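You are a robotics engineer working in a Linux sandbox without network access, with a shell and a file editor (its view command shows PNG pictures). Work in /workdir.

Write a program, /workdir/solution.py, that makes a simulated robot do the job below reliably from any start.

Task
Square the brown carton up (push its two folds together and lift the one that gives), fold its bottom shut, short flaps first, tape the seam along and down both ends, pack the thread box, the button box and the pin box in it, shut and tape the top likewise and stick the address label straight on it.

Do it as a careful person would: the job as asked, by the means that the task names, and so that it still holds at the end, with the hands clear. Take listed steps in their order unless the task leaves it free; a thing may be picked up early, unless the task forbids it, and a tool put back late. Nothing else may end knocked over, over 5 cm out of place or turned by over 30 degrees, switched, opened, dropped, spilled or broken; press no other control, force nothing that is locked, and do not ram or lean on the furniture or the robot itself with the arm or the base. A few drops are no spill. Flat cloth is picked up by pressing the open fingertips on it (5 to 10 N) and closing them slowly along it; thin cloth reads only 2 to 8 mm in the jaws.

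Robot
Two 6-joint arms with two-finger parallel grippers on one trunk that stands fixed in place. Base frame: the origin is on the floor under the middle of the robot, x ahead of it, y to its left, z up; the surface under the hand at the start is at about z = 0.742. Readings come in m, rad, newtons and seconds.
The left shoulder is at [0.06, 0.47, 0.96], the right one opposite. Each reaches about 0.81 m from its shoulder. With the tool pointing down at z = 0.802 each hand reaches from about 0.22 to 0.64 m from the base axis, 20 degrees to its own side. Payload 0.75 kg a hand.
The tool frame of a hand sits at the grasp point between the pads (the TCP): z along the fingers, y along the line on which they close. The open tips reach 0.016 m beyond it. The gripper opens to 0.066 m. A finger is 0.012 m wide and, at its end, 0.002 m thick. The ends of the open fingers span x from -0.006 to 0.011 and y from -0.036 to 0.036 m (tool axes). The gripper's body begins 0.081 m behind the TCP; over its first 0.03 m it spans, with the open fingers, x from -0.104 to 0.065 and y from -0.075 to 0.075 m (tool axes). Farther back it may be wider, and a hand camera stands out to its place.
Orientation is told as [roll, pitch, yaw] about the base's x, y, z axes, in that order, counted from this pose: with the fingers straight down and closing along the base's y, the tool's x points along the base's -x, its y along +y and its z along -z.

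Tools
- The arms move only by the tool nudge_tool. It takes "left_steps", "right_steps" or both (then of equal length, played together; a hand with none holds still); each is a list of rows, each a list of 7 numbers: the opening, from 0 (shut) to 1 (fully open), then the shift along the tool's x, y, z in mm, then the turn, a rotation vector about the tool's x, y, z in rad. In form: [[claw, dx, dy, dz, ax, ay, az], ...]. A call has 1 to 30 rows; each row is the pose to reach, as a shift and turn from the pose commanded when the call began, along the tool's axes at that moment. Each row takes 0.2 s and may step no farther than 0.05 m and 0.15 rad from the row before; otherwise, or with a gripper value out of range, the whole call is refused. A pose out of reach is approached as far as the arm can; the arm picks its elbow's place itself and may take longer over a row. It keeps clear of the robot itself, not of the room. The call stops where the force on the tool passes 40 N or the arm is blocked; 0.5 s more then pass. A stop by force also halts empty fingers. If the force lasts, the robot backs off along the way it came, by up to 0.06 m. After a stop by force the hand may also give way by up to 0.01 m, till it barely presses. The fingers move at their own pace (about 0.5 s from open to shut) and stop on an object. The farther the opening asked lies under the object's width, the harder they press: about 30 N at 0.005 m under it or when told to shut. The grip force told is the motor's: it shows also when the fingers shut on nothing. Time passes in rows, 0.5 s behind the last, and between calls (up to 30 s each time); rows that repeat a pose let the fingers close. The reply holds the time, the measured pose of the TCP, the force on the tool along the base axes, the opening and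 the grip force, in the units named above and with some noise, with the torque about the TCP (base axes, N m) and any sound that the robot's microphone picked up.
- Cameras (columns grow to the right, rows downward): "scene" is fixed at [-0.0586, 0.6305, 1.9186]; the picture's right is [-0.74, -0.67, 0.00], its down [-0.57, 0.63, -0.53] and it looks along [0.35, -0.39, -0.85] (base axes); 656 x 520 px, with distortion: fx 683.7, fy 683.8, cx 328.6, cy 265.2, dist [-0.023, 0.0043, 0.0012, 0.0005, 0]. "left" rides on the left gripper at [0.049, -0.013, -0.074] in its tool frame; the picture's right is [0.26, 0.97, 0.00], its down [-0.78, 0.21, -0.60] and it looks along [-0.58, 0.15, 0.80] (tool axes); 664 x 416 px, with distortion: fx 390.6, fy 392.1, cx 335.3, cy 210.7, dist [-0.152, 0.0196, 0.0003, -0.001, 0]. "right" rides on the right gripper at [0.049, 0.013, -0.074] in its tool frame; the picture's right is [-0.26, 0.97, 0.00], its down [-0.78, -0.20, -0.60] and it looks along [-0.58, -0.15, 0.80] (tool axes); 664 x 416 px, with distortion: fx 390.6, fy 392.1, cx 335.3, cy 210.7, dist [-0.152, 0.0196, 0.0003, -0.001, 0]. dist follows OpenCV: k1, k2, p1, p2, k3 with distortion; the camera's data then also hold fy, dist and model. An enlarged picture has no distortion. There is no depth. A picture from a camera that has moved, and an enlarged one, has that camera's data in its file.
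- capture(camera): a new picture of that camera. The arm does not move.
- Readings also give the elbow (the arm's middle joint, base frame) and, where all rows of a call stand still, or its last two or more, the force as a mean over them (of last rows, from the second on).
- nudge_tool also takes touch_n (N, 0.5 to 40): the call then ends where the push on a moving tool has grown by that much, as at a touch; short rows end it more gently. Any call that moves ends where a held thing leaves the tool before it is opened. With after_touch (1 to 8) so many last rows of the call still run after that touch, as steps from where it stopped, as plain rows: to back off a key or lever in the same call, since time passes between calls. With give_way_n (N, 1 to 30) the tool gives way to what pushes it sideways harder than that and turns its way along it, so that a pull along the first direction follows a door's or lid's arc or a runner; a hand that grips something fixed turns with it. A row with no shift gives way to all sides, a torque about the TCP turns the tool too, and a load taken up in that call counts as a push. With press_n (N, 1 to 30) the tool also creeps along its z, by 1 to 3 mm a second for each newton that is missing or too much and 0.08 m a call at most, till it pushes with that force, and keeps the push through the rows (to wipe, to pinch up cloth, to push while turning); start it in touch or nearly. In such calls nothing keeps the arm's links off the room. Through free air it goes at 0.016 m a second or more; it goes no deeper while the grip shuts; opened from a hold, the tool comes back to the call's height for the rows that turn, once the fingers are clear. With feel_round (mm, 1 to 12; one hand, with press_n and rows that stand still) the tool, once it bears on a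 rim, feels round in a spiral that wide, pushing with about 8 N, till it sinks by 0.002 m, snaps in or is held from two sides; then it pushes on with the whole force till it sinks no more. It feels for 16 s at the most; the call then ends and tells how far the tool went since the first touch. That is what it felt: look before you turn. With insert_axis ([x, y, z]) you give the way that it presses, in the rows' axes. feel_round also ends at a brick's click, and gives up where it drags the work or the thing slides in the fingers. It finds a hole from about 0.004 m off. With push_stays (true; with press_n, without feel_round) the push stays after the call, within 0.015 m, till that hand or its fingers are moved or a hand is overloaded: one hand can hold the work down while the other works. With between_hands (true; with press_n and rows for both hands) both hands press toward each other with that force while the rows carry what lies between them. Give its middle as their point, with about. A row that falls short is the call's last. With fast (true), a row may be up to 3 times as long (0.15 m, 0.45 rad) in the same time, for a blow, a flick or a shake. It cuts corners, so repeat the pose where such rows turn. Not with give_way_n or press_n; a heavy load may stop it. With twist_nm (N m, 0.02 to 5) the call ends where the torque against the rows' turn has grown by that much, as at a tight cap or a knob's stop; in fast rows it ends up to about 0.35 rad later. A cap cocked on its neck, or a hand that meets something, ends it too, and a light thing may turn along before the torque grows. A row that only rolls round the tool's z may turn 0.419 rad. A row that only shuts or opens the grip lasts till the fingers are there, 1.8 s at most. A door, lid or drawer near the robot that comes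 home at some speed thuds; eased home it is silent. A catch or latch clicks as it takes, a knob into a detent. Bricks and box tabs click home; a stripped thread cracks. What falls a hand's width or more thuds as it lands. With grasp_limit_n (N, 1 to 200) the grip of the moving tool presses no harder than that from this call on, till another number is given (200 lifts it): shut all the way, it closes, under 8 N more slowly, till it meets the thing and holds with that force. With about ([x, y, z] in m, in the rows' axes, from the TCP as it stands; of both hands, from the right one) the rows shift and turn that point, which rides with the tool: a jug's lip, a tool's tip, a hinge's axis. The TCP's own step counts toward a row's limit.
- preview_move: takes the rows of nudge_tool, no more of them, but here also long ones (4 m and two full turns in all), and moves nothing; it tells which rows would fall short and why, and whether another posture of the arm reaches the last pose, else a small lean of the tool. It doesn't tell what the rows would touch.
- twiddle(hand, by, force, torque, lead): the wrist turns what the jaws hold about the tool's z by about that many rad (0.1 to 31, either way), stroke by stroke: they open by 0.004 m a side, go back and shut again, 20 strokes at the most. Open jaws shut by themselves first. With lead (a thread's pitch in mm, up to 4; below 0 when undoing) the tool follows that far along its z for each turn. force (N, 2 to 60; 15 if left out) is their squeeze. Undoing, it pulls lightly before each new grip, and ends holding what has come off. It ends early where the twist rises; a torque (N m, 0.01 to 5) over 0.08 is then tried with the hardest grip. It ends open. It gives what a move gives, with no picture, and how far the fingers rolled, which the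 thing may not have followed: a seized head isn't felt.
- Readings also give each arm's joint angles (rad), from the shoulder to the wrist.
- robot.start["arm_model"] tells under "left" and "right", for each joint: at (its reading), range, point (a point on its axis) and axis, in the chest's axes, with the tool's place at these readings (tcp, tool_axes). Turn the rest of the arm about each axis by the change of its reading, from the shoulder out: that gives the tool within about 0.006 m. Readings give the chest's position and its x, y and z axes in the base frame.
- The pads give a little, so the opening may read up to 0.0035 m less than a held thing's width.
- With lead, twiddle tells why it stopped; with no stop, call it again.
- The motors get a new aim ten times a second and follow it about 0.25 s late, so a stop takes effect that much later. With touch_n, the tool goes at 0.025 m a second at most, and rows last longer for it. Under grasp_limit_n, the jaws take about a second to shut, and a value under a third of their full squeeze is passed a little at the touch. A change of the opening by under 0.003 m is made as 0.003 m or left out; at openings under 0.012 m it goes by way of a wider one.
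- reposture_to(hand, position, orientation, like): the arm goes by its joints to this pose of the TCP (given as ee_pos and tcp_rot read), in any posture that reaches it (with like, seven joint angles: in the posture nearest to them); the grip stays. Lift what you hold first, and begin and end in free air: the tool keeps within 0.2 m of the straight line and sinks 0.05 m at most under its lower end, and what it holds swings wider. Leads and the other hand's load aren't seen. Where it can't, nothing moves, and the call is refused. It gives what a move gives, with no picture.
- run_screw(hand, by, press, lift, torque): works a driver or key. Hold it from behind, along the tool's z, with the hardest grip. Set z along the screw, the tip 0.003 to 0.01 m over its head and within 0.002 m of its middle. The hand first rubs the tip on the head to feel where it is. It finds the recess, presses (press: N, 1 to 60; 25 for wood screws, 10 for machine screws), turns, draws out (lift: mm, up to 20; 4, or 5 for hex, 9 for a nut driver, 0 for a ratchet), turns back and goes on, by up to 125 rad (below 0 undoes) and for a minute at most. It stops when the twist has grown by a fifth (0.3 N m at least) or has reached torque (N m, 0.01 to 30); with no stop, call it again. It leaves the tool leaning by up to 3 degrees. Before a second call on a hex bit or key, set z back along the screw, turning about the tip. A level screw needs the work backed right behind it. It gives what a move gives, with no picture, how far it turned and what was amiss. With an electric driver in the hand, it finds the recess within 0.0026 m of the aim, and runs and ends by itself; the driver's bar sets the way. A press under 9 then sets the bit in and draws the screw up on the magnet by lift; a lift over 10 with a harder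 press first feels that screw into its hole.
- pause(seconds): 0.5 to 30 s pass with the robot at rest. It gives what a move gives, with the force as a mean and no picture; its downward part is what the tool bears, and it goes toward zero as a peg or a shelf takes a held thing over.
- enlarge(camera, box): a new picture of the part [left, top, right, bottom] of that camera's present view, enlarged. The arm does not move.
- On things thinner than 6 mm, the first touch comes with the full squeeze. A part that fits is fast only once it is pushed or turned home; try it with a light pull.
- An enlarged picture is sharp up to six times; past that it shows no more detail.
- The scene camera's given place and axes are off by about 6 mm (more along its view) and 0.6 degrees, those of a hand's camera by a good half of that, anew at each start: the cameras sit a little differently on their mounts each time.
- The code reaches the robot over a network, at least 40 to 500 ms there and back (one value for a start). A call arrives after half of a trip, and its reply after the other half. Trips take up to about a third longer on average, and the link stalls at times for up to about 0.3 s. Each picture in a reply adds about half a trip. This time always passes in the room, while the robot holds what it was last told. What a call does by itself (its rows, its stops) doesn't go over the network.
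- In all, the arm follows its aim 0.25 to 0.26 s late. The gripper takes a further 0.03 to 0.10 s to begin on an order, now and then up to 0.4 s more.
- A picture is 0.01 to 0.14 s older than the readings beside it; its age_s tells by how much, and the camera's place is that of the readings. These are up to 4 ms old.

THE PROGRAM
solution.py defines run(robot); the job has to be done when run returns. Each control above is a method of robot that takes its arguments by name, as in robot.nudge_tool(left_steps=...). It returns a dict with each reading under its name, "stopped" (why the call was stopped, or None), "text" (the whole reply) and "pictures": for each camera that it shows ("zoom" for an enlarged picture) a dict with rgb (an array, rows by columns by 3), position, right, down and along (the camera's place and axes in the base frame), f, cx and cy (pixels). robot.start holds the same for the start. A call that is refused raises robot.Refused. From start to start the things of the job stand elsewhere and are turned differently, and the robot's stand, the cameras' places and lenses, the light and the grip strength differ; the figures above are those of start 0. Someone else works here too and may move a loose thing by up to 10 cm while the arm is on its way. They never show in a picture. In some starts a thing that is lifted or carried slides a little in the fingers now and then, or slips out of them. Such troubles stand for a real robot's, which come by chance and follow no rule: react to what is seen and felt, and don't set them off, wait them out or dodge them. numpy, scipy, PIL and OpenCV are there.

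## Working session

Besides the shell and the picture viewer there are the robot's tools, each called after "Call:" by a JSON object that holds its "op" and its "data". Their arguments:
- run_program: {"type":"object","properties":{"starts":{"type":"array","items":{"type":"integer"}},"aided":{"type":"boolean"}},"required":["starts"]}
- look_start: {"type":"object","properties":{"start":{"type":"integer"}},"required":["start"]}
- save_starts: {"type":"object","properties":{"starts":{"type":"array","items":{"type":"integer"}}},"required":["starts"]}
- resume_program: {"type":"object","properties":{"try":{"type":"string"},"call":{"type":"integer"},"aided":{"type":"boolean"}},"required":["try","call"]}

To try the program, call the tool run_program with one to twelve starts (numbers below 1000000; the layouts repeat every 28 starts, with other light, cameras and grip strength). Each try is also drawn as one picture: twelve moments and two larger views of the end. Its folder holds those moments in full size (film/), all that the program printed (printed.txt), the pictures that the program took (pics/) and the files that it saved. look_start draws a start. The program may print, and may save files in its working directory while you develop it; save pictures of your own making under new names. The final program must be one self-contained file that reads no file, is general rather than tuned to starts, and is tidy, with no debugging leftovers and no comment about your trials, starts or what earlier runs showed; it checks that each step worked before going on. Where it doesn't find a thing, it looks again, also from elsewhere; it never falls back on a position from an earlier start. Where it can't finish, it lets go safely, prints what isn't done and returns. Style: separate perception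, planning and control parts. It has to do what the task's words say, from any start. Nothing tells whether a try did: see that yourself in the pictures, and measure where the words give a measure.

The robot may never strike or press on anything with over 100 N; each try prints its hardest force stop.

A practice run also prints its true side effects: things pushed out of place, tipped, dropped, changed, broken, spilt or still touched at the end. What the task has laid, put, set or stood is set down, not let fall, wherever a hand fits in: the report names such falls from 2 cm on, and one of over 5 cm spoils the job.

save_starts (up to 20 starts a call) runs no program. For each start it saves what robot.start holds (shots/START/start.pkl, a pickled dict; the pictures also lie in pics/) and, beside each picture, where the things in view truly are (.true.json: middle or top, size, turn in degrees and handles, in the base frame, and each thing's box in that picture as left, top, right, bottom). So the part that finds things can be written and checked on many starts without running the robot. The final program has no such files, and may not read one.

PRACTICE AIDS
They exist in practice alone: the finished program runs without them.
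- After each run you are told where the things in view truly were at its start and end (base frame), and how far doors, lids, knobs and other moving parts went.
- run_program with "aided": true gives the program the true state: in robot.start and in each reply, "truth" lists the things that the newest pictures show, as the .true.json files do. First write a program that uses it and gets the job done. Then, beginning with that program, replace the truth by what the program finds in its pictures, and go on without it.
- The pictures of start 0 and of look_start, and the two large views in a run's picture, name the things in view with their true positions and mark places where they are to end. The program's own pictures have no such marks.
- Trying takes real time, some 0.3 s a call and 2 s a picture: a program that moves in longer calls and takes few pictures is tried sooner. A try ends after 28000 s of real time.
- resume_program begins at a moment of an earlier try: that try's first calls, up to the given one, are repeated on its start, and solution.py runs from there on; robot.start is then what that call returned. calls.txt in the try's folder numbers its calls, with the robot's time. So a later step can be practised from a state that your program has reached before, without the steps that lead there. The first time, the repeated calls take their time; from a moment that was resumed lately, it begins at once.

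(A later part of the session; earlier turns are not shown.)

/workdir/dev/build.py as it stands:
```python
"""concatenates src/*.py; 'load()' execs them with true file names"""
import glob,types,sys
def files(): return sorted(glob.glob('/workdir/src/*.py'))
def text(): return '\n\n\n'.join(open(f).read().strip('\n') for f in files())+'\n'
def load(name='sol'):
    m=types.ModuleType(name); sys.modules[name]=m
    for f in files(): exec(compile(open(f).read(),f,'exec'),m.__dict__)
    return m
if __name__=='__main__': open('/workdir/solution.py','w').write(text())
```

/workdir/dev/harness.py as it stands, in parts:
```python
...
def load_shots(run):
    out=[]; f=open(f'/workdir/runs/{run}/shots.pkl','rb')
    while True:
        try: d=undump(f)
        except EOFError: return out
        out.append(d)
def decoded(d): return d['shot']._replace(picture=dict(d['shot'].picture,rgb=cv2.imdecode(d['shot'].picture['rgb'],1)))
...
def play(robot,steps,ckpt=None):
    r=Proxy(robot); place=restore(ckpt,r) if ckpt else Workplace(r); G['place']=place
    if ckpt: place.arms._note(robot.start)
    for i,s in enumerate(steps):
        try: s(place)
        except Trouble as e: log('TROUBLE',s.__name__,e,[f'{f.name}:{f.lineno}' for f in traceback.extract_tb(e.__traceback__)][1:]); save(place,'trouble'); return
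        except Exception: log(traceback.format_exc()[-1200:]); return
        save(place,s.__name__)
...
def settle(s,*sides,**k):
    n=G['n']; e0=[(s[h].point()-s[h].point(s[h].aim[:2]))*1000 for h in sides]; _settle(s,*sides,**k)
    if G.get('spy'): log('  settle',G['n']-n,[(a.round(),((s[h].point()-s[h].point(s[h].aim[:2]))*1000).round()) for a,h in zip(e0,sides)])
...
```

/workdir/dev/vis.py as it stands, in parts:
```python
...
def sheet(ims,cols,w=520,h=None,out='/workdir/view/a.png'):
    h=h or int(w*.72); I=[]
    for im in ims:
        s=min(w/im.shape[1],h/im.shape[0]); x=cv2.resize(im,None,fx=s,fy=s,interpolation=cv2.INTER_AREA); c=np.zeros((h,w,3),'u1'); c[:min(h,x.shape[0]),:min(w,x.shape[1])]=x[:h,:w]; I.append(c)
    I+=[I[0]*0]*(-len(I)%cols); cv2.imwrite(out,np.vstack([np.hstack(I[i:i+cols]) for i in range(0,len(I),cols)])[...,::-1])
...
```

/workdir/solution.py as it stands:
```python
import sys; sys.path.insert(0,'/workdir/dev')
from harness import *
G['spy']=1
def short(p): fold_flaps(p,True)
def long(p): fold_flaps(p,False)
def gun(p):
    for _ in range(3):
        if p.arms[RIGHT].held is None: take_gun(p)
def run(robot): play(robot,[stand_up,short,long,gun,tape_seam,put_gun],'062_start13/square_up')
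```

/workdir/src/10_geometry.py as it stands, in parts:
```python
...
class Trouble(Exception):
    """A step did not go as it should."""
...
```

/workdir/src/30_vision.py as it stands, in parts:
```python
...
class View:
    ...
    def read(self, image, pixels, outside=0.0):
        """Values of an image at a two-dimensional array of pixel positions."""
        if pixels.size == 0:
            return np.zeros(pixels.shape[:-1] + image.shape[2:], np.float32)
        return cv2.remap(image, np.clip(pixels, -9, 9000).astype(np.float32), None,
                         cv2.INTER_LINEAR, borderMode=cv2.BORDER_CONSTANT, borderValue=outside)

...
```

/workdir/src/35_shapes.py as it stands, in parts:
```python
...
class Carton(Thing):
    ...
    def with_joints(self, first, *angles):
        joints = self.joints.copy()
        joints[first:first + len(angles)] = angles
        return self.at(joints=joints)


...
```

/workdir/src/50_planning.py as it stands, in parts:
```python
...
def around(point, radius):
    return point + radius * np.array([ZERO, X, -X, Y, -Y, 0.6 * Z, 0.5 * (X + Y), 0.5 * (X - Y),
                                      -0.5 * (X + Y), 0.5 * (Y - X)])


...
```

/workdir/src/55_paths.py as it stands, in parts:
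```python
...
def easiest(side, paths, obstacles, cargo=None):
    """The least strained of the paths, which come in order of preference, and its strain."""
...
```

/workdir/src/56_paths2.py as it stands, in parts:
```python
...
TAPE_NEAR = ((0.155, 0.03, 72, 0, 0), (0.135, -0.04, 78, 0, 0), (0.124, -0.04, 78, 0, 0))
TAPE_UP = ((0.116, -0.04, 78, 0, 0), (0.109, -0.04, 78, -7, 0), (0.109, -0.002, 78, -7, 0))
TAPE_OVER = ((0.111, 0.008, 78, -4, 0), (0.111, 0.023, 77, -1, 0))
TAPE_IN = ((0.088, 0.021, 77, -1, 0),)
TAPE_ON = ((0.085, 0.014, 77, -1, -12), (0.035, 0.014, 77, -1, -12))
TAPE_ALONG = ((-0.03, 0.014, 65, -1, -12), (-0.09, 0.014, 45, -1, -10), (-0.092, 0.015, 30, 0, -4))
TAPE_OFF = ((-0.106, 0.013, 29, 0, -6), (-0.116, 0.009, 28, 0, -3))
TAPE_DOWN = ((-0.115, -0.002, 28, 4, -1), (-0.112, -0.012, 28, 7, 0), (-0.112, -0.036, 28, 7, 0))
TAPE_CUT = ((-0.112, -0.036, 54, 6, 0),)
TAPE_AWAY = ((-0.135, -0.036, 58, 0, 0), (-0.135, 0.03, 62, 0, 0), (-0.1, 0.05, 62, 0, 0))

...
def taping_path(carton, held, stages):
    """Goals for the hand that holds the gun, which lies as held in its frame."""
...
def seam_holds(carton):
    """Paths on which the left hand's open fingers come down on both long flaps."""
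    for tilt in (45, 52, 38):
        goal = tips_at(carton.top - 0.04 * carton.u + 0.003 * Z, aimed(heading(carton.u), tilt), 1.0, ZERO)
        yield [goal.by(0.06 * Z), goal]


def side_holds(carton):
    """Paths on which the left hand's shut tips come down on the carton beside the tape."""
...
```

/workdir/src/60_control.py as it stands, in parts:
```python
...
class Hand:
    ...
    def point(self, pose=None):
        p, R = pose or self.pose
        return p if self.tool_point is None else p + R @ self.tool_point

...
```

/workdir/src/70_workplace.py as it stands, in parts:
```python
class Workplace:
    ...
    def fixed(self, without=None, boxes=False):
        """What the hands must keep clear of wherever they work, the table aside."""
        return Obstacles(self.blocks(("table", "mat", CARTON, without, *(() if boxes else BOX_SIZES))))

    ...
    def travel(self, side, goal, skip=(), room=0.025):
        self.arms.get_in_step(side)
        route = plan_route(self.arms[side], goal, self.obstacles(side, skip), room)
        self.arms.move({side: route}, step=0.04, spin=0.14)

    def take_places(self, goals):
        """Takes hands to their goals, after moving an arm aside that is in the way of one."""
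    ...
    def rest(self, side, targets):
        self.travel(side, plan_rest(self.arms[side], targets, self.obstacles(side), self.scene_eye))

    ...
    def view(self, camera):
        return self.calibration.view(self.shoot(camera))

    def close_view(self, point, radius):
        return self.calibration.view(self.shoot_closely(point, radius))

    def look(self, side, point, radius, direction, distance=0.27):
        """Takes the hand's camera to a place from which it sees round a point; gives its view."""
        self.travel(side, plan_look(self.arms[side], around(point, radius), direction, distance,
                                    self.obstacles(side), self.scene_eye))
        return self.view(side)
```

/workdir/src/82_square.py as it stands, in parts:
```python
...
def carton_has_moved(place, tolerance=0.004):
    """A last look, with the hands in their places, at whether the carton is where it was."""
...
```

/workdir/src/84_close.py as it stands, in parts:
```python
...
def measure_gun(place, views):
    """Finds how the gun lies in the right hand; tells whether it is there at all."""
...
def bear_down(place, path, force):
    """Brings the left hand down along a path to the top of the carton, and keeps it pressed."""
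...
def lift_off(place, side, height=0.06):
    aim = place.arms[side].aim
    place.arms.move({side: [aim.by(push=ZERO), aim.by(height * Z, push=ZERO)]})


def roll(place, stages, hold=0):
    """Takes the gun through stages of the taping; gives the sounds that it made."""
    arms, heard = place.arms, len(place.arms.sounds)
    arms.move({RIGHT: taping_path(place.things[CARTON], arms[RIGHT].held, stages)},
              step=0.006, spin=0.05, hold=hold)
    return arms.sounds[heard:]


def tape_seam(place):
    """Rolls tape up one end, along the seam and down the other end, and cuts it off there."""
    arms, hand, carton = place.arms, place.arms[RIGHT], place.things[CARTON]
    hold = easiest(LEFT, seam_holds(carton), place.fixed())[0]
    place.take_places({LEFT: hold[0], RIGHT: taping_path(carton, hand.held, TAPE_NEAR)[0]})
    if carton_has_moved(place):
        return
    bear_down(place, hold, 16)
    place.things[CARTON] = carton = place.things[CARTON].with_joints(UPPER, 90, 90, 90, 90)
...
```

```bash
cd /workdir; dev/L 1 '^$' 70
```

```text
== 070_start13
[207] track [0.462 0.222 0.815] -91 [93.  6. -2.  0.  2.] 0.84
[207]    true (array([0.459, 0.222, 0.816]), -91.0) rw=91 ([0.459, 0.22, 0.744], -91.0, 0)
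[210]   settle 3 [(array([-1.,  4., -0.]), array([ 1., -1.,  0.]))]
[216]   settle 3 [(array([5., 4., 3.]), array([-1.,  1., -2.]))]
[224] track [ 0.412 -0.035  0.861] -29 [87. -0. -0.  2. -1.] 0.75
[224]    true (array([ 0.411, -0.034,  0.861]), -29.0) Kbf=1 lw=87 rw=87 ([0.373, -0.095, 0.861], -29.0, 90)
[224] CKPT stand_up t=0 real=44
[224] fold 0.13644935608339057
[229] track [ 0.413 -0.035  0.861] -29 [86.  1. -1.  3. -0.] 0.77
[229]    true (array([ 0.411, -0.034,  0.861]), -29.0) Kbf=1 lw=87 rw=87 ([0.373, -0.095, 0.861], -29.0, 90)
[232]   settle 3 [(array([-2., -1.,  4.]), array([1., 1., 0.])), (array([-0., -0.,  3.]), array([3., 1., 5.]))]
[240] track [ 0.412 -0.037  0.861] -29 [90.  0. 85.  2. 86.] 0.72
[240]    true (array([ 0.411, -0.035,  0.861]), -29.0) Kbf=1 ftf=1 lbf=87 lw=90 rbf=87 rw=90 ([0.376, -0.098, 0.861], -29.0, 90)
[240] CKPT short t=0 real=85
[240] fold 0.3599058588088777
[245] track [ 0.412 -0.036  0.861] -30 [90.  1. 84.  1. 84.] 0.71
[245]    true (array([ 0.411, -0.035,  0.861]), -29.0) Kbf=1 Ktf=1 ftf=1 lbf=87 rbf=87 rw=90 ([0.376, -0.098, 0.861], -29.0, 90)
[248]   settle 3 [(array([2., 2., 2.]), array([-1., -0.,  2.])), (array([-1.,  2.,  0.]), array([-1., -1.,  0.]))]
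[256] track [ 0.416 -0.032  0.861] -30 [90. 52. 85. 51. 86.] 0.75
[256]    true (array([ 0.414, -0.031,  0.861]), -29.0) Kbf=51 fbf=53 ftf=2 lbf=87 lw=90 rbf=87 rw=90 ([0.379, -0.093, 0.861], -29.0, 90)
[256] CKPT long t=0 real=121
[259] recognise tape gun [ 0.534 -0.265  0.769] 93 [0.57]
[263]   settle 3 [(array([ 1., -1.,  1.]), array([ 1., -1.,  1.]))]
[266] CKPT gun t=654 real=138
[272] track [ 0.416 -0.032  0.861] -30 [90. 49. 85. 51. 84.] 0.85
[272]    true (array([ 0.414, -0.031,  0.861]), -29.0) Kbf=51 fbf=53 ftf=2 lbf=87 lw=90 rbf=87 rw=90 ([0.379, -0.093, 0.861], -29.0, 90)
[275]   settle 3 [(array([ 0., -3.,  6.]), array([ 1.,  1., -3.]))]
[276] bear [0.0022 0.0017 0.0027]
[278] gun 0.58 [  0.  -2. -10.] [-4.  4. -0.]
[280]   roll (0.124, -0.04, 78, 0, 0) at [122.  -1. -39.] true [122.   1. -40.] rot [ 5.1 -1.3  0.4] [0.38, -0.091, 0.861] F [ 7. 20. -0.] g 21.8 q2 1.15
[280]   settle 0 [(array([-2., -0.,  1.]), array([-2., -0.,  1.]))]
[281] heard rip
[282]   roll (0.109, -0.002, 78, -7, 0) at [95.  4. -0.] true [112.   4.   0.] rot [ 2.8 -1.4  5.6] [0.38, -0.091, 0.861] F [  0. -15.  -9.] g 22.9 q2 1.01
[284]   roll (0.111, 0.023, 77, -1, 0) at [99.  3. 23.] true [101.   2.  20.] rot [ 3.2 -1.7  0.9] [0.38, -0.091, 0.861] F [-2. -8. -7.] g 21.8 q2 0.91
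[285]   settle 1 [(array([-8.,  9., -0.]), array([-0., -0.,  0.]))]
[287]   roll (0.088, 0.021, 77, -1, 0) at [85. -0. 22.] true [84.  1. 19.] rot [ 5.3 -1.3  0.2] [0.38, -0.091, 0.861] F [ 5. 22.  3.] g 21.8 q2 0.99
[287]   settle 0 [(array([-3.,  2.,  1.]), array([-3.,  2.,  1.]))]
[288] heard rip, rip
[289]   roll (0.035, 0.014, 77, -1, -12) at [43.  0. 16.] true [42. -0. 14.] rot [ 5.3 -1.6  0.5] [0.38, -0.091, 0.861] F [ 4. 12. 10.] g 21.8 q2 1.1
[294]   settle 3 [(array([-2.,  1.,  0.]), array([ 1., -1., -1.]))]
[295] bear [-0.0009  0.0008 -0.0031]
[296] heard rip, rip, rip
[297] heard rip, rip
[298]   roll (-0.092, 0.015, 30, 0, -4) at [-89.  -1.  13.] true [-88.  -5.  14.] rot [ 4.5 -1.8  1.1] [0.38, -0.092, 0.861] F [ 10. -13.  -4.] g 21.9 q2 1.05
[300]   roll (-0.116, 0.009, 28, 0, -3) at [-116.    0.    5.] true [-117.   -5.    3.] rot [ 4.5 -2.   0. ] [0.38, -0.092, 0.861] F [ 11. -14.  -4.] g 21.8 q2 0.93
[301] heard rip
[302]   roll (-0.112, -0.036, 28, 7, 0) at [-112.   11.   -0.] true [-109.   -4.    6.] rot [ 4.2 -5.1  3. ] [0.383, -0.092, 0.861] F [-13.   1.  11.] g 22.2 q2 1.02
[304]   roll (-0.112, -0.036, 54, 6, 0) at [-106.   15.    9.] true [-107.   -6.    8.] rot [ 3.6 -7.2  0.8] [0.383, -0.092, 0.861] F [-13.   8.  15.] g 21.8 q2 1.17
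[306]   roll (-0.135, 0.03, 62, 0, 0) at [-130.    0.   38.] true [-135.  -21.   37.] rot [ 4.  -7.4 -0.1] [0.383, -0.092, 0.861] F [  6. -16. -11.] g 21.8 q2 0.93
[311]   roll (-0.1, 0.05, 62, 0, 0) at [-96.   2.  52.] true [-101.  -18.   53.] rot [ 4.8 -7.2 -0.2] [0.383, -0.092, 0.861] F [-3.  6. -7.] g 21.8 q2 0.9
[311] CKPT tape_seam t=0 real=266
[312] heard snap
[319] recognise tape gun [ 0.535 -0.272  0.769] 92 [0.55]
[319] CKPT put_gun t=0 real=288
```

```bash
cd /workdir; cat > /tmp/v.py <<'E'
import sys; sys.path.insert(0,'/workdir/dev')
from harness import *
from vis import sheet
run=sys.argv[1]; ns=[int(a) for a in sys.argv[3:]]
S=[d for d in load_shots(run) if d['n'] in ns]
sheet([decoded(d).picture['rgb'] for d in S],int(sys.argv[2]),w=500)
print([(d['n'],d['shot'].camera) for d in S])
E
cp /tmp/v.py dev/shots.py; python3 dev/shots.py 070_start13 3 298 300 302 304 306 311; sed -n 295,305p runs/070_start13/calls.txt | cut -c1-200
```

```text
[(298, 'scene'), (300, 'scene'), (302, 'scene'), (304, 'scene'), (306, 'scene'), (311, 'scene')]
295 711.0 s nudge_tool
296 716.8 s nudge_tool
297 722.5 s nudge_tool
298 722.9 s enlarge
299 725.2 s nudge_tool
300 725.6 s enlarge
301 728.4 s nudge_tool
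302 728.8 s enlarge
303 733.0 s nudge_tool
304 733.5 s enlarge
305 737.5 s nudge_tool
```

View /workdir/view/a.png

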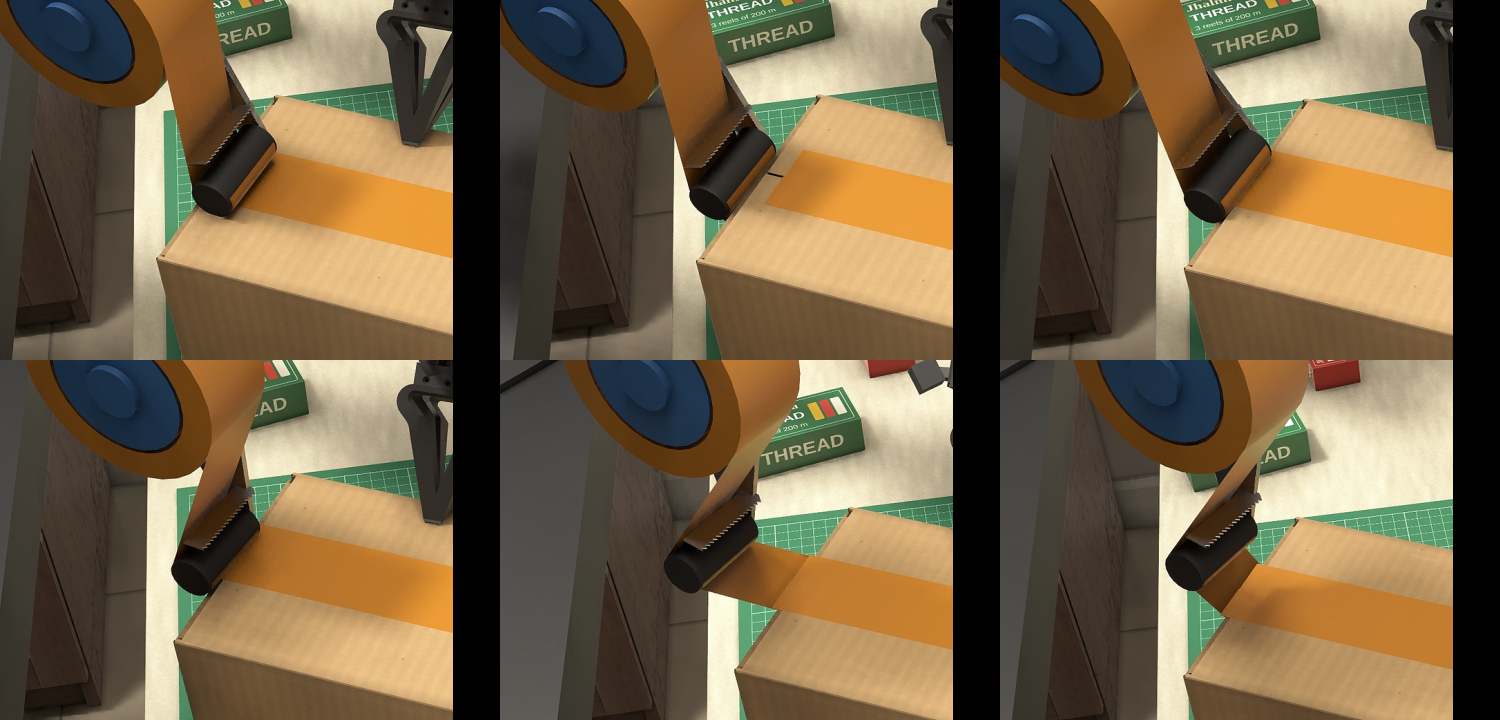

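```bash
cd /workdir
python3 - <<'E'
p='src/56_paths2.py'; s=open(p).read()
old=s[s.index("TAPE_OFF = "):s.index("TAPE_AWAY = ")]
new='''TAPE_OFF = ((-0.106, 0.013, 29, 0, -6), (-0.116, 0.008, 28, 0, -3), (-0.118, -0.009, 28, 0, 0))
TAPE_DOWN = ((-0.114, -0.012, 28, 4, -1), (-0.112, -0.018, 28, 7, -2), (-0.112, -0.036, 28, 7, -2))
TAPE_CUT = ((-0.112, -0.036, 54, 6, 0),)
'''
s=s.replace(old,new)
open(p,'w').write(s)
p='src/84_close.py'; s=open(p).read()
s=s[:s.index("def tape_seam")]+'''def roller_place(place):
    """Where the roller is along and above the seam."""
    carton = place.things[CARTON]
    along, _, above = (place.arms[RIGHT].point() - carton.top) @ carton.R
    return along, above


def start_strip(place):
    """Rolls tape up the far end and on to the long flaps, which the left hand holds shut."""
    arms, hand, carton = place.arms, place.arms[RIGHT], place.things[CARTON]
    hold = easiest(LEFT, seam_holds(carton), place.fixed())[0]
    place.take_places({LEFT: hold[0], RIGHT: taping_path(carton, hand.held, TAPE_NEAR)[0]})
    if carton_has_moved(place):
        return False
    bear_down(place, hold, 16)
    place.things[CARTON] = place.things[CARTON].with_joints(UPPER, 90, 90, 90, 90)
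    if not measure_gun(place, [place.view(LEFT), place.close_view(hand.point() + 0.07 * Z, 0.2)]):
        raise Trouble("the gun is not in the hand as it should be")
    roll(place, TAPE_NEAR[1:])
    arms.settle(RIGHT, tolerance=0.003)
    roll(place, TAPE_UP, hold=2)
    for stages in (TAPE_OVER, TAPE_IN):
        roll(place, stages)
        arms.settle(RIGHT, tolerance=0.004)
    roll(place, TAPE_ON)
    return True


def run_strip(place):
    lift_off(place, LEFT)
    hold = easiest(LEFT, side_holds(place.things[CARTON]), place.fixed())[0]
    place.travel(LEFT, hold[0])
    bear_down(place, hold, 16)
    roll(place, TAPE_ALONG)


def end_strip(place):
    """Rolls the tape down the near end, and tilts the gun until its teeth cut it."""
    roll(place, TAPE_OFF)
    place.arms.settle(RIGHT, tolerance=0.004)
    roll(place, TAPE_DOWN[:1])
    roll(place, TAPE_DOWN[1:])
    roll(place, TAPE_CUT)
    roll(place, TAPE_AWAY[:2])
    lift_off(place, LEFT)
    place.rest(LEFT, around(place.things[CARTON].top, 0.15))
    roll(place, TAPE_AWAY[2:])
'''
open(p,'w').write(s)
E
cat > solution.py <<'E'
import sys; sys.path.insert(0,'/workdir/dev')
from harness import *
G['spy']=1
def ends(p):
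    c=p.things[CARTON]
    p.rest(RIGHT,around(c.top,.15))
    p.look(LEFT,c.centre-.1*c.u,.06,c.u-.7*Z,.22); p.rest(LEFT,around(c.top,.15)); p.look(RIGHT,c.centre+.1*c.u,.06,-c.u-1.5*Z,.22); p.close_view(c.centre,.16)
def run(robot): play(robot,[start_strip,run_strip,end_strip,put_gun,ends],'070_start13/gun')
E
```

```text
(no output)
```

Call:
{"op": "resume_program", "data": {"try": "070_start13", "call": 266, "aided": true}}

```text
start 13: the program ran to its end; ended at 804 s after 65 calls; force stops 0; side effects: none; picture: runs/071_start13/film.png
truly, at the start (base frame, m): brown carton middle [0.397, 0.148, 0.744], turned 2.0 degrees; thread box middle [0.38, 0.367, 0.757], turned -45.0 degrees; brown carton inside top [0.398, 0.106, 0.815], turned 2.0 degrees; button box middle [0.61, 0.355, 0.756], turned -111.0 degrees; pin box middle [0.405, 0.516, 0.753], turned 100.0 degrees; address label middle [0.338, -0.191, 0.815], turned -117.0 degrees; brown carton left bottom flap middle [0.369, 0.067, 0.75], turned to 0.0 degrees (shut 90.0, open 0.0); brown carton front bottom flap middle [0.399, 0.064, 0.744], turned to 0.0 degrees (shut 90.0, open 0.0); brown carton left wall middle [0.367, 0.147, 0.75], turned to 2.0 degrees (shut 90.0, open 0.0); label feeder middle [0.368, -0.206, 0.777], turned -117.0 degrees; brown carton left top flap middle [0.364, 0.227, 0.75], turned to 0.0 degrees (shut 90.0, open 0.0); brown carton front top flap middle [0.394, 0.232, 0.744], turned to 0.0 degrees (shut 90.0, open 0.0); brown carton back top flap middle [0.534, 0.236, 0.753], turned to 0.0 degrees (shut 90.0, open 0.0); brown carton back bottom flap middle [0.539, 0.068, 0.753], turned to 0.0 degrees (shut 90.0, open 0.0); brown carton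 back wall middle [0.536, 0.152, 0.753], turned to 178.0 degrees (shut 90.0, open 0.0); brown carton right bottom flap middle [0.569, 0.073, 0.746], turned to -0.0 degrees (shut 90.0, open 0.0)
truly, at the end (base frame, m): brown carton middle [0.38, -0.092, 0.861], turned -29.0 degrees; thread box middle [0.32, 0.381, 0.757], turned 14.0 degrees; brown carton inside top [0.415, -0.03, 0.903], turned -29.0 degrees; button box middle [0.595, 0.389, 0.756], turned -171.0 degrees; pin box middle [0.405, 0.516, 0.753], turned 100.0 degrees; address label middle [0.338, -0.191, 0.815], turned -117.0 degrees; brown carton right bottom flap middle [0.473, -0.062, 0.905], turned to 90.0 degrees (shut 90.0, open 0.0); brown carton right wall middle [0.504, -0.079, 0.861], turned to 89.7 degrees (shut 90.0, open 0.0); brown carton front bottom flap middle [0.397, -0.061, 0.909], turned to 90.2 degrees (shut 90.0, open 0.0); brown carton back bottom flap middle [0.433, 0.002, 0.909], turned to 90.3 degrees (shut 90.0, open 0.0); brown carton right top flap middle [0.504, -0.08, 0.781], turned to 0.0 degrees (shut 90.0, open 0.0); brown carton back wall middle [0.451, 0.033, 0.861], turned to 90.3 degrees (shut 90.0, open 0.0); brown carton left bottom flap middle [0.358, 0.003, 0.905], turned to 90.0 degrees (shut 90.0, open 0.0); brown carton front top flap middle [0.38, -0.092, 0.777], turned to 0.6 degrees (shut 90.0, open 0.0); blue tape gun middle [0.547, -0.301, 0.769], turned 92.0 degrees; brown carton back top flap middle [0.451, 0.032, 0.777], turned to 0.9 degrees (shut 90.0, open 0.0)
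truly, parts that move: brown carton left bottom flap turns from 90 (shut) to 0 (open) degrees: 0 at the start, 0 to 144.4 on the way, 90 at the end; brown carton front bottom flap turns from 90 (shut) to 0 (open) degrees: 0 at the start, 0 to 90.3 on the way, 90.2 at the end; brown carton left wall turns from 90 (shut) to 0 (open) degrees: 2 at the start, 2 to 91.3 on the way, 89.7 at the end; brown carton left top flap turns from 90 (shut) to 0 (open) degrees: 0 at the start, 0 to 0 on the way, -0 at the end; brown carton front top flap turns from 90 (shut) to 0 (open) degrees: 0 at the start, 0 to 2.9 on the way, 0.6 at the end; brown carton back top flap turns from 90 (shut) to 0 (open) degrees: 0 at the start, -0.2 to 3.9 on the way, 0.9 at the end; brown carton back bottom flap turns from 90 (shut) to 0 (open) degrees: 0 at the start, 0 to 90.4 on the way, 90.3 at the end; brown carton back wall turns from 90 (shut) to 0 (open) degrees: 178 at the start, 88.7 to 178 on the way, 90.3 at the end
```

```bash
cd /workdir; dev/L 1 '^$' 24
```

```text
== 071_start13
[287]   roll (0.088, 0.021, 77, -1, 0) at [85.  0. 24.] true [87.  0. 21.] rot [ 4.1 -1.2  0.9] [0.38, -0.092, 0.861] F [ 5. 22.  4.] g 21.8 q2 0.99
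[288]   settle 1 [(array([-2.,  2.,  3.]), array([-0., -1.,  1.]))]
[289] heard rip, rip
[290]   roll (0.035, 0.014, 77, -1, -12) at [45. -1. 17.] true [46. -1. 14.] rot [ 4.8 -1.1  0.6] [0.38, -0.092, 0.861] F [ 4. 13.  9.] g 21.8 q2 1.1
[290] CKPT start_strip t=0 real=181
[295]   settle 3 [(array([ 0., -1.,  1.]), array([2., 1., 2.]))]
[296] bear [ 0.0015  0.0025 -0.0029]
[297] heard rip, rip, rip
[298] heard rip, rip, rip, rip
[299]   roll (-0.092, 0.015, 30, 0, -4) at [-89.   0.  14.] true [-88.  -2.  13.] rot [ 4.1 -1.4  0.9] [0.38, -0.092, 0.861] F [  9. -13.  -4.] g 21.8 q2 1.04
[299] CKPT run_strip t=0 real=215
[301]   roll (-0.118, -0.009, 28, 0, 0) at [-119.    3.   -7.] true [-120.    0.  -10.] rot [ 4.4 -1.2 -0.2] [0.38, -0.092, 0.861] F [-1. -1.  0.] g 21.8 q2 0.95
[301]   settle 0 [(array([1., 3., 2.]), array([1., 3., 2.]))]
[303]   roll (-0.114, -0.012, 28, 4, -1) at [-106.    3.  -10.] true [-120.    2.  -29.] rot [ 4.  -0.7 -6.4] [0.38, -0.092, 0.861] F [-17.  18.  -5.] g 23.4 q2 0.99
[304] heard rip
[305]   roll (-0.112, -0.036, 28, 7, -2) at [-101.    2.  -36.] true [-121.   -2.  -61.] rot [10.4 -3.7 -8.6] [0.38, -0.092, 0.861] F [-6. -1.  1.] g 24.3 q2 1.04
[306] heard snap
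[307]   roll (-0.112, -0.036, 54, 6, 0) at [-99.   3. -35.] true [-130.   -2.  -51.] rot [12.1 -4.5 -8.9] [0.38, -0.092, 0.861] F [-13.  19.  -4.] g 24.8 q2 1.21
[309]   roll (-0.135, 0.03, 62, 0, 0) at [-128.    2.   36.] true [-153.    3.   23.] rot [ 9.4 -1.5 -7.2] [0.38, -0.093, 0.861] F [  4. -11. -11.] g 24.2 q2 0.92
[314]   roll (-0.1, 0.05, 62, 0, 0) at [-94.   4.  58.] true [-121.    5.   46.] rot [ 9.  -1.6 -7.8] [0.38, -0.092, 0.861] F [-7. 18.  2.] g 24.2 q2 0.91
[314] CKPT end_strip t=0 real=254
[323] recognise tape gun [ 0.537 -0.266  0.769] 92 [0.57]
[323] CKPT put_gun t=0 real=276
[331] CKPT ends t=0 real=292
```

```bash
cd /workdir; python3 -c "
import sys; sys.path.insert(0,'dev')
from harness import *
print([(d['n'],d['shot'].camera) for d in load_shots('071_start13')][-8:])"; python3 dev/shots.py 071_start13 3 305 307 309 325 326 327 328 329 330 331
```

```text
[(307, 'scene'), (309, 'scene'), (314, 'scene'), (322, 'right'), (323, 'scene'), (326, 'left'), (330, 'right'), (331, 'scene')]
[(305, 'scene'), (307, 'scene'), (309, 'scene'), (326, 'left'), (330, 'right'), (331, 'scene')]
```

View /workdir/view/a.png

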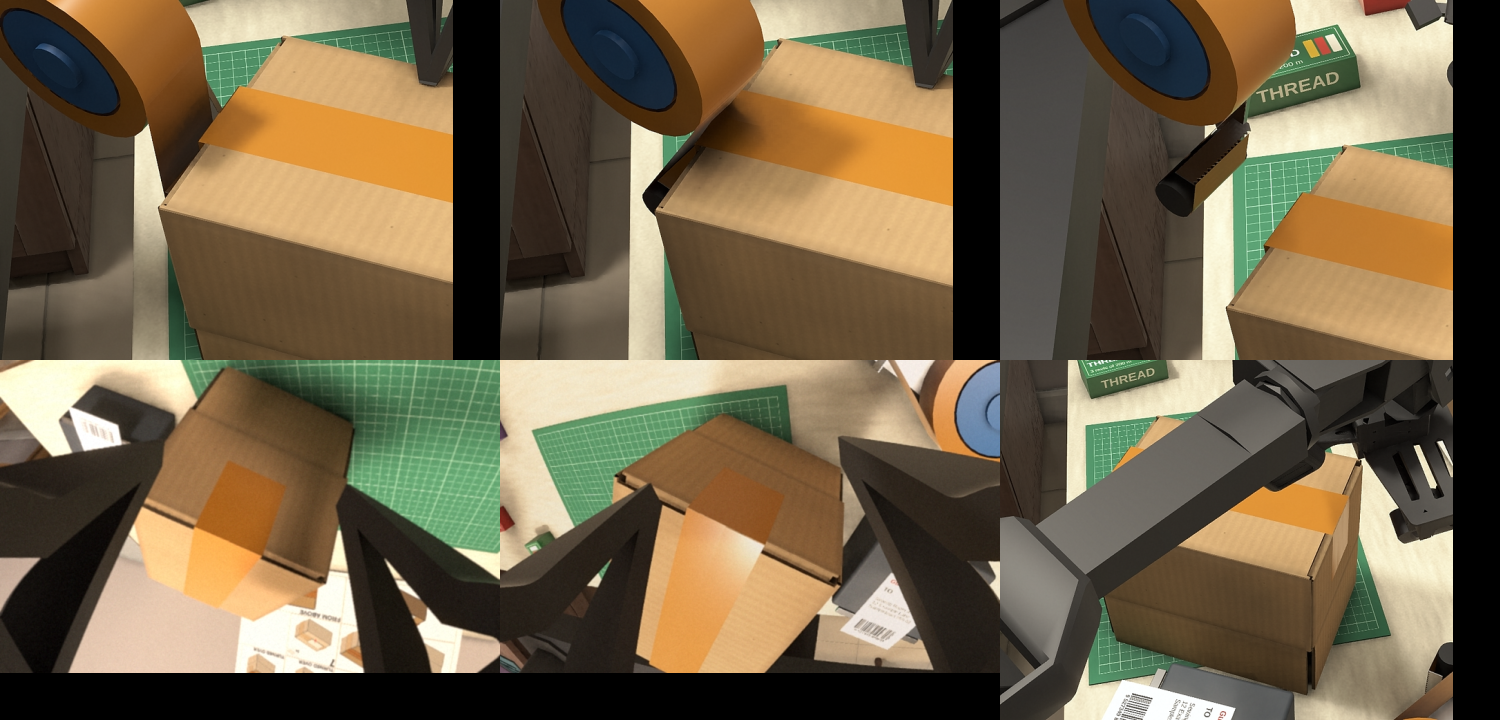

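```bash
cd /workdir
cat runs/055_start15/solution.py; cat runs/056_start15/solution.py; grep -v "^\s*$" runs/056_start15/log.txt | cut -c1-220 | tail -30; grep -v "^\s*$" runs/057_start15/log.txt | cut -c1-220 | tail -12
```

```text
import sys; sys.path.insert(0,'/workdir/dev')
from steps import *
def run(robot):
    b=Bot(robot,'/workdir/runs/052_start15/put.pkl'); C,u,v=b.mem['C']
    c=A([.354,-.325,.815]); P,R,l=take_label(b,c-.005*Z,-98,t=45,depth=.026,roll=-90)
    for up,fw in ((.015,0),(.03,.005),(.05,.012),(.08,.03),(.13,.04)):
        b.go(right=(P+up*Z+fw*l,R),v=.005); lab(b,f'up{up}',c+.03*Z,.12)
    b.cap('right'); b.save('label')
import sys; sys.path.insert(0,'/workdir/dev')
from steps import *
def run(robot):
    b=Bot(robot,'/workdir/runs/055_start15/label.pkl'); C,u,v=b.mem['C']; C=C+.002*Z
    t=dict(centre=[0.381,-0.325,0.915],yaw=-102); p,R=b.pose('right'); T=p+.016*R[:,2]
    def at(s,z,t,g=0): R=ori(head(u)+4,90-t,-90); return tip(C+s*u-.03*v+z*Z,R),R,g
    def G(tag,L,**k):
        check(b,tag,right=L); b.go(right=L,v=.006,w=.06,**k); lab(b,tag,C,.13)
    b.mem['heldright']=A([[0,0,.06,.05]]); route(b,'right',*at(-.02,.09,35)); b.mem.pop('heldright'); b.settle('right'); lab(b,'over',C,.13)
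    G('touch',[at(-.018,.052,35)]); G('low',[at(-.026,.03,30)]); G('flat',[at(-.031,.012,25)]); G('flatter',[at(-.032,.006,22)]); b.save('laid')
    G('open',[at(-.031,.012,22,.18)],hold=3); G('back',[at(-.05,.012,22,.18)]); G('back2',[at(-.075,.014,22,.18)]); G('up',[at(-.075,.06,30,.18)]); b.save('free')
    for s,e in ((.0,.045),(.0,-.048)):
        R=ori(head(v),25,0); a=C-.03*v
        route(b,'right',tip(a+s*u+.03*Z,R),R,0); b.settle('right'); b.go(right=[(tip(a+s*u,R),R,0,0*Z),(tip(a+s*u,R),R,0,-5*Z),(tip(a+e*u,R),R,0,-5*Z)],v=.006); lab(b,'wipe',C,.13); b.go(right=(tip(a+e*u+.04*Z,R),R,0,0*Z))
    view(b,'right',C-.03*v,.7*v-.5*Z,.18,1.); lab(b,'end',C,.13)
   check low right margin 0.3 pitch 1.54 [(25, 'back top flap'), (29, 'left top flap'), (36, 'left wall')]
[499] low r p[ 0.3981 -0.0427  0.8799] e[1 1 0] r[0 0 0] F[ -4 -14   3] g0 | 
      {'centre': [0.428, -0.067, 0.861], 'yaw': -127.0, 'tilt': 21, 'size': [0.062, 0.1, 0.0], 'foot_top_z': [0.842, 0.881]}
   check flat right margin 0.23 pitch 1.58 [(6, 'back top flap'), (10, 'left top flap'), (13, 'left wall')]
[501] flat r p[ 0.395  -0.0396  0.8613] e[2 1 1] r[0 0 0] F[ -6 -14   2] g0 | 
      {'centre': [0.427, -0.066, 0.852], 'yaw': -127.0, 'tilt': 5, 'size': [0.062, 0.1, 0.0], 'foot_top_z': [0.842, 0.862]}
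   check flatter right margin 0.19 pitch 1.6 [(-1, 'back top flap'), (2, 'left top flap'), (5, 'left wall')]
[503] flatter r p[ 0.3948 -0.0382  0.8563] e[3 1 2] r[0 0 0] F[ -3 -14   5] g0 | 
      {'centre': [0.427, -0.064, 0.849], 'yaw': -127.0, 'tilt': 2, 'size': [0.062, 0.1, 0.0], 'foot_top_z': [0.842, 0.857]}
CKPT laid call 503
   check open right margin 0.2 pitch 1.6 [(0, 'back top flap'), (3, 'left top flap'), (4, 'left wall')]
[505] open r p[ 0.3941 -0.0402  0.8579] e[ 1  0 -2] r[-1 -1  0] F[ 6 19 -8] g12 | 
      {'centre': [0.425, -0.065, 0.847], 'yaw': -126.0, 'tilt': 1, 'size': [0.062, 0.1, 0.0], 'foot_top_z': [0.842, 0.852]}
   check back right margin 0.18 pitch 1.64 [(0, 'back top flap'), (1, 'left wall'), (3, 'left top flap')]
[507] back r p[ 0.3812 -0.0295  0.8592] e[ 4  0 -1] r[0 0 0] F[ -4 -16   3] g12 | 
      {'centre': [0.41, -0.056, 0.847], 'yaw': -129.0, 'tilt': 8, 'size': [0.062, 0.1, 0.0], 'foot_top_z': [0.842, 0.853]}
   check back2 right margin 0.14 pitch 1.7 [(2, 'back top flap'), (4, 'left wall'), (6, 'left top flap')]
[509] back2 r p[ 0.3613 -0.0143  0.8618] e[4 0 0] r[0 0 0] F[ -2 -18   4] g12 | 
      {'centre': [0.387, -0.043, 0.849], 'yaw': -134.0, 'tilt': 11, 'size': [0.062, 0.1, 0.0], 'foot_top_z': [0.842, 0.856]}
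   check up right margin 0.28 pitch 1.68 [(50, 'back top flap'), (53, 'left wall'), (54, 'left top flap')]
[511] up r p[ 0.3585 -0.0148  0.9043] e[ 1  0 -6] r[-1  0  1] F[ 1  4 -6] g12 | 
      {'centre': [0.377, -0.043, 0.872], 'yaw': -142.0, 'tilt': 53, 'size': [0.062, 0.1, 0.0], 'foot_top_z': [0.842, 0.902]}
CKPT free call 511
   ! 512 ['heard: thud, thud, thud']
[517] wipe r p[ 0.4594 -0.0991  0.8529] e[-3 -1 -4] r[0 1 0] F[-9 -6  1] g0 | 
      {'centre': [0.454, -0.097, 0.799], 'yaw': -129.0, 'tilt': 91, 'size': [0.062, 0.1, 0.0], 'foot_top_z': [0.748, 0.851]}
[524] wipe r p[ 0.3849 -0.0446  0.849 ] e[-3 -1 -8] r[-1  1  0] F[ 7 10 -4] g0 | 
      {'centre': [0.378, -0.041, 0.797], 'yaw': -129.0, 'tilt': 92, 'size': [0.062, 0.1, 0.0], 'foot_top_z': [0.746, 0.848]}
[528] end r p[ 0.3907 -0.1245  0.8867] e[-2 -3 -4] r[-1  0  0] F[ 6  8 -3] g66 | 
      {'centre': [0.386, -0.125, 0.816], 'yaw': -73.0, 'tilt': 68, 'size': [0.062, 0.1, 0.0], 'foot_top_z': [0.766, 0.867]}
[519] back-0.07 r p[ 0.3633 -0.0167  0.8575] e[2 1 0] r[0 0 0] F[ -4 -17   4] g10 | 
      {'centre': [0.426, -0.064, 0.844], 'yaw': -127.0, 'tilt': 0, 'size': [0.062, 0.1, 0.0], 'foot_top_z': [0.841, 0.847]}
       Kbf=90 Ktf=90 fbf=90 ftf=90 ltf=90 lw=90 rtf=90 rw=90 ([0.49, 0.018, 0.792], -36.0, 90)
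CKPT free call 520
[522] wipe r p[ 0.3632 -0.0166  0.8575] e[2 1 0] r[0 0 0] F[ -3 -15   4] g10 | 
      {'centre': [0.425, -0.063, 0.842], 'yaw': -127.0, 'tilt': 0, 'size': [0.062, 0.1, 0.0], 'foot_top_z': [0.841, 0.843]}
   check up right margin 0.25 pitch 1.69 [(15, 'arm'), (41, 'back top flap'), (43, 'left wall')]
[524] up r p[ 0.35   -0.0075  0.897 ] e[ 0  1 -3] r[0 0 0] F[ 3 12 -5] g10 | 
      {'centre': [0.425, -0.063, 0.842], 'yaw': -127.0, 'tilt': 0, 'size': [0.062, 0.1, 0.0], 'foot_top_z': [0.841, 0.843]}
       Ktf=90 fbf=90 ftf=90 ltf=90 lw=90 rtf=90 rw=90 ([0.49, 0.018, 0.792], -36.0, 90)
[528] end r p[ 0.3497 -0.0072  0.899 ] e[ 0  2 -1] r[0 0 0] F[ 2 10 -4] g10 | 
      {'centre': [0.426, -0.064, 0.842], 'yaw': -127.0, 'tilt': 0, 'size': [0.062, 0.1, 0.0], 'foot_top_z': [0.841, 0.843]}
```

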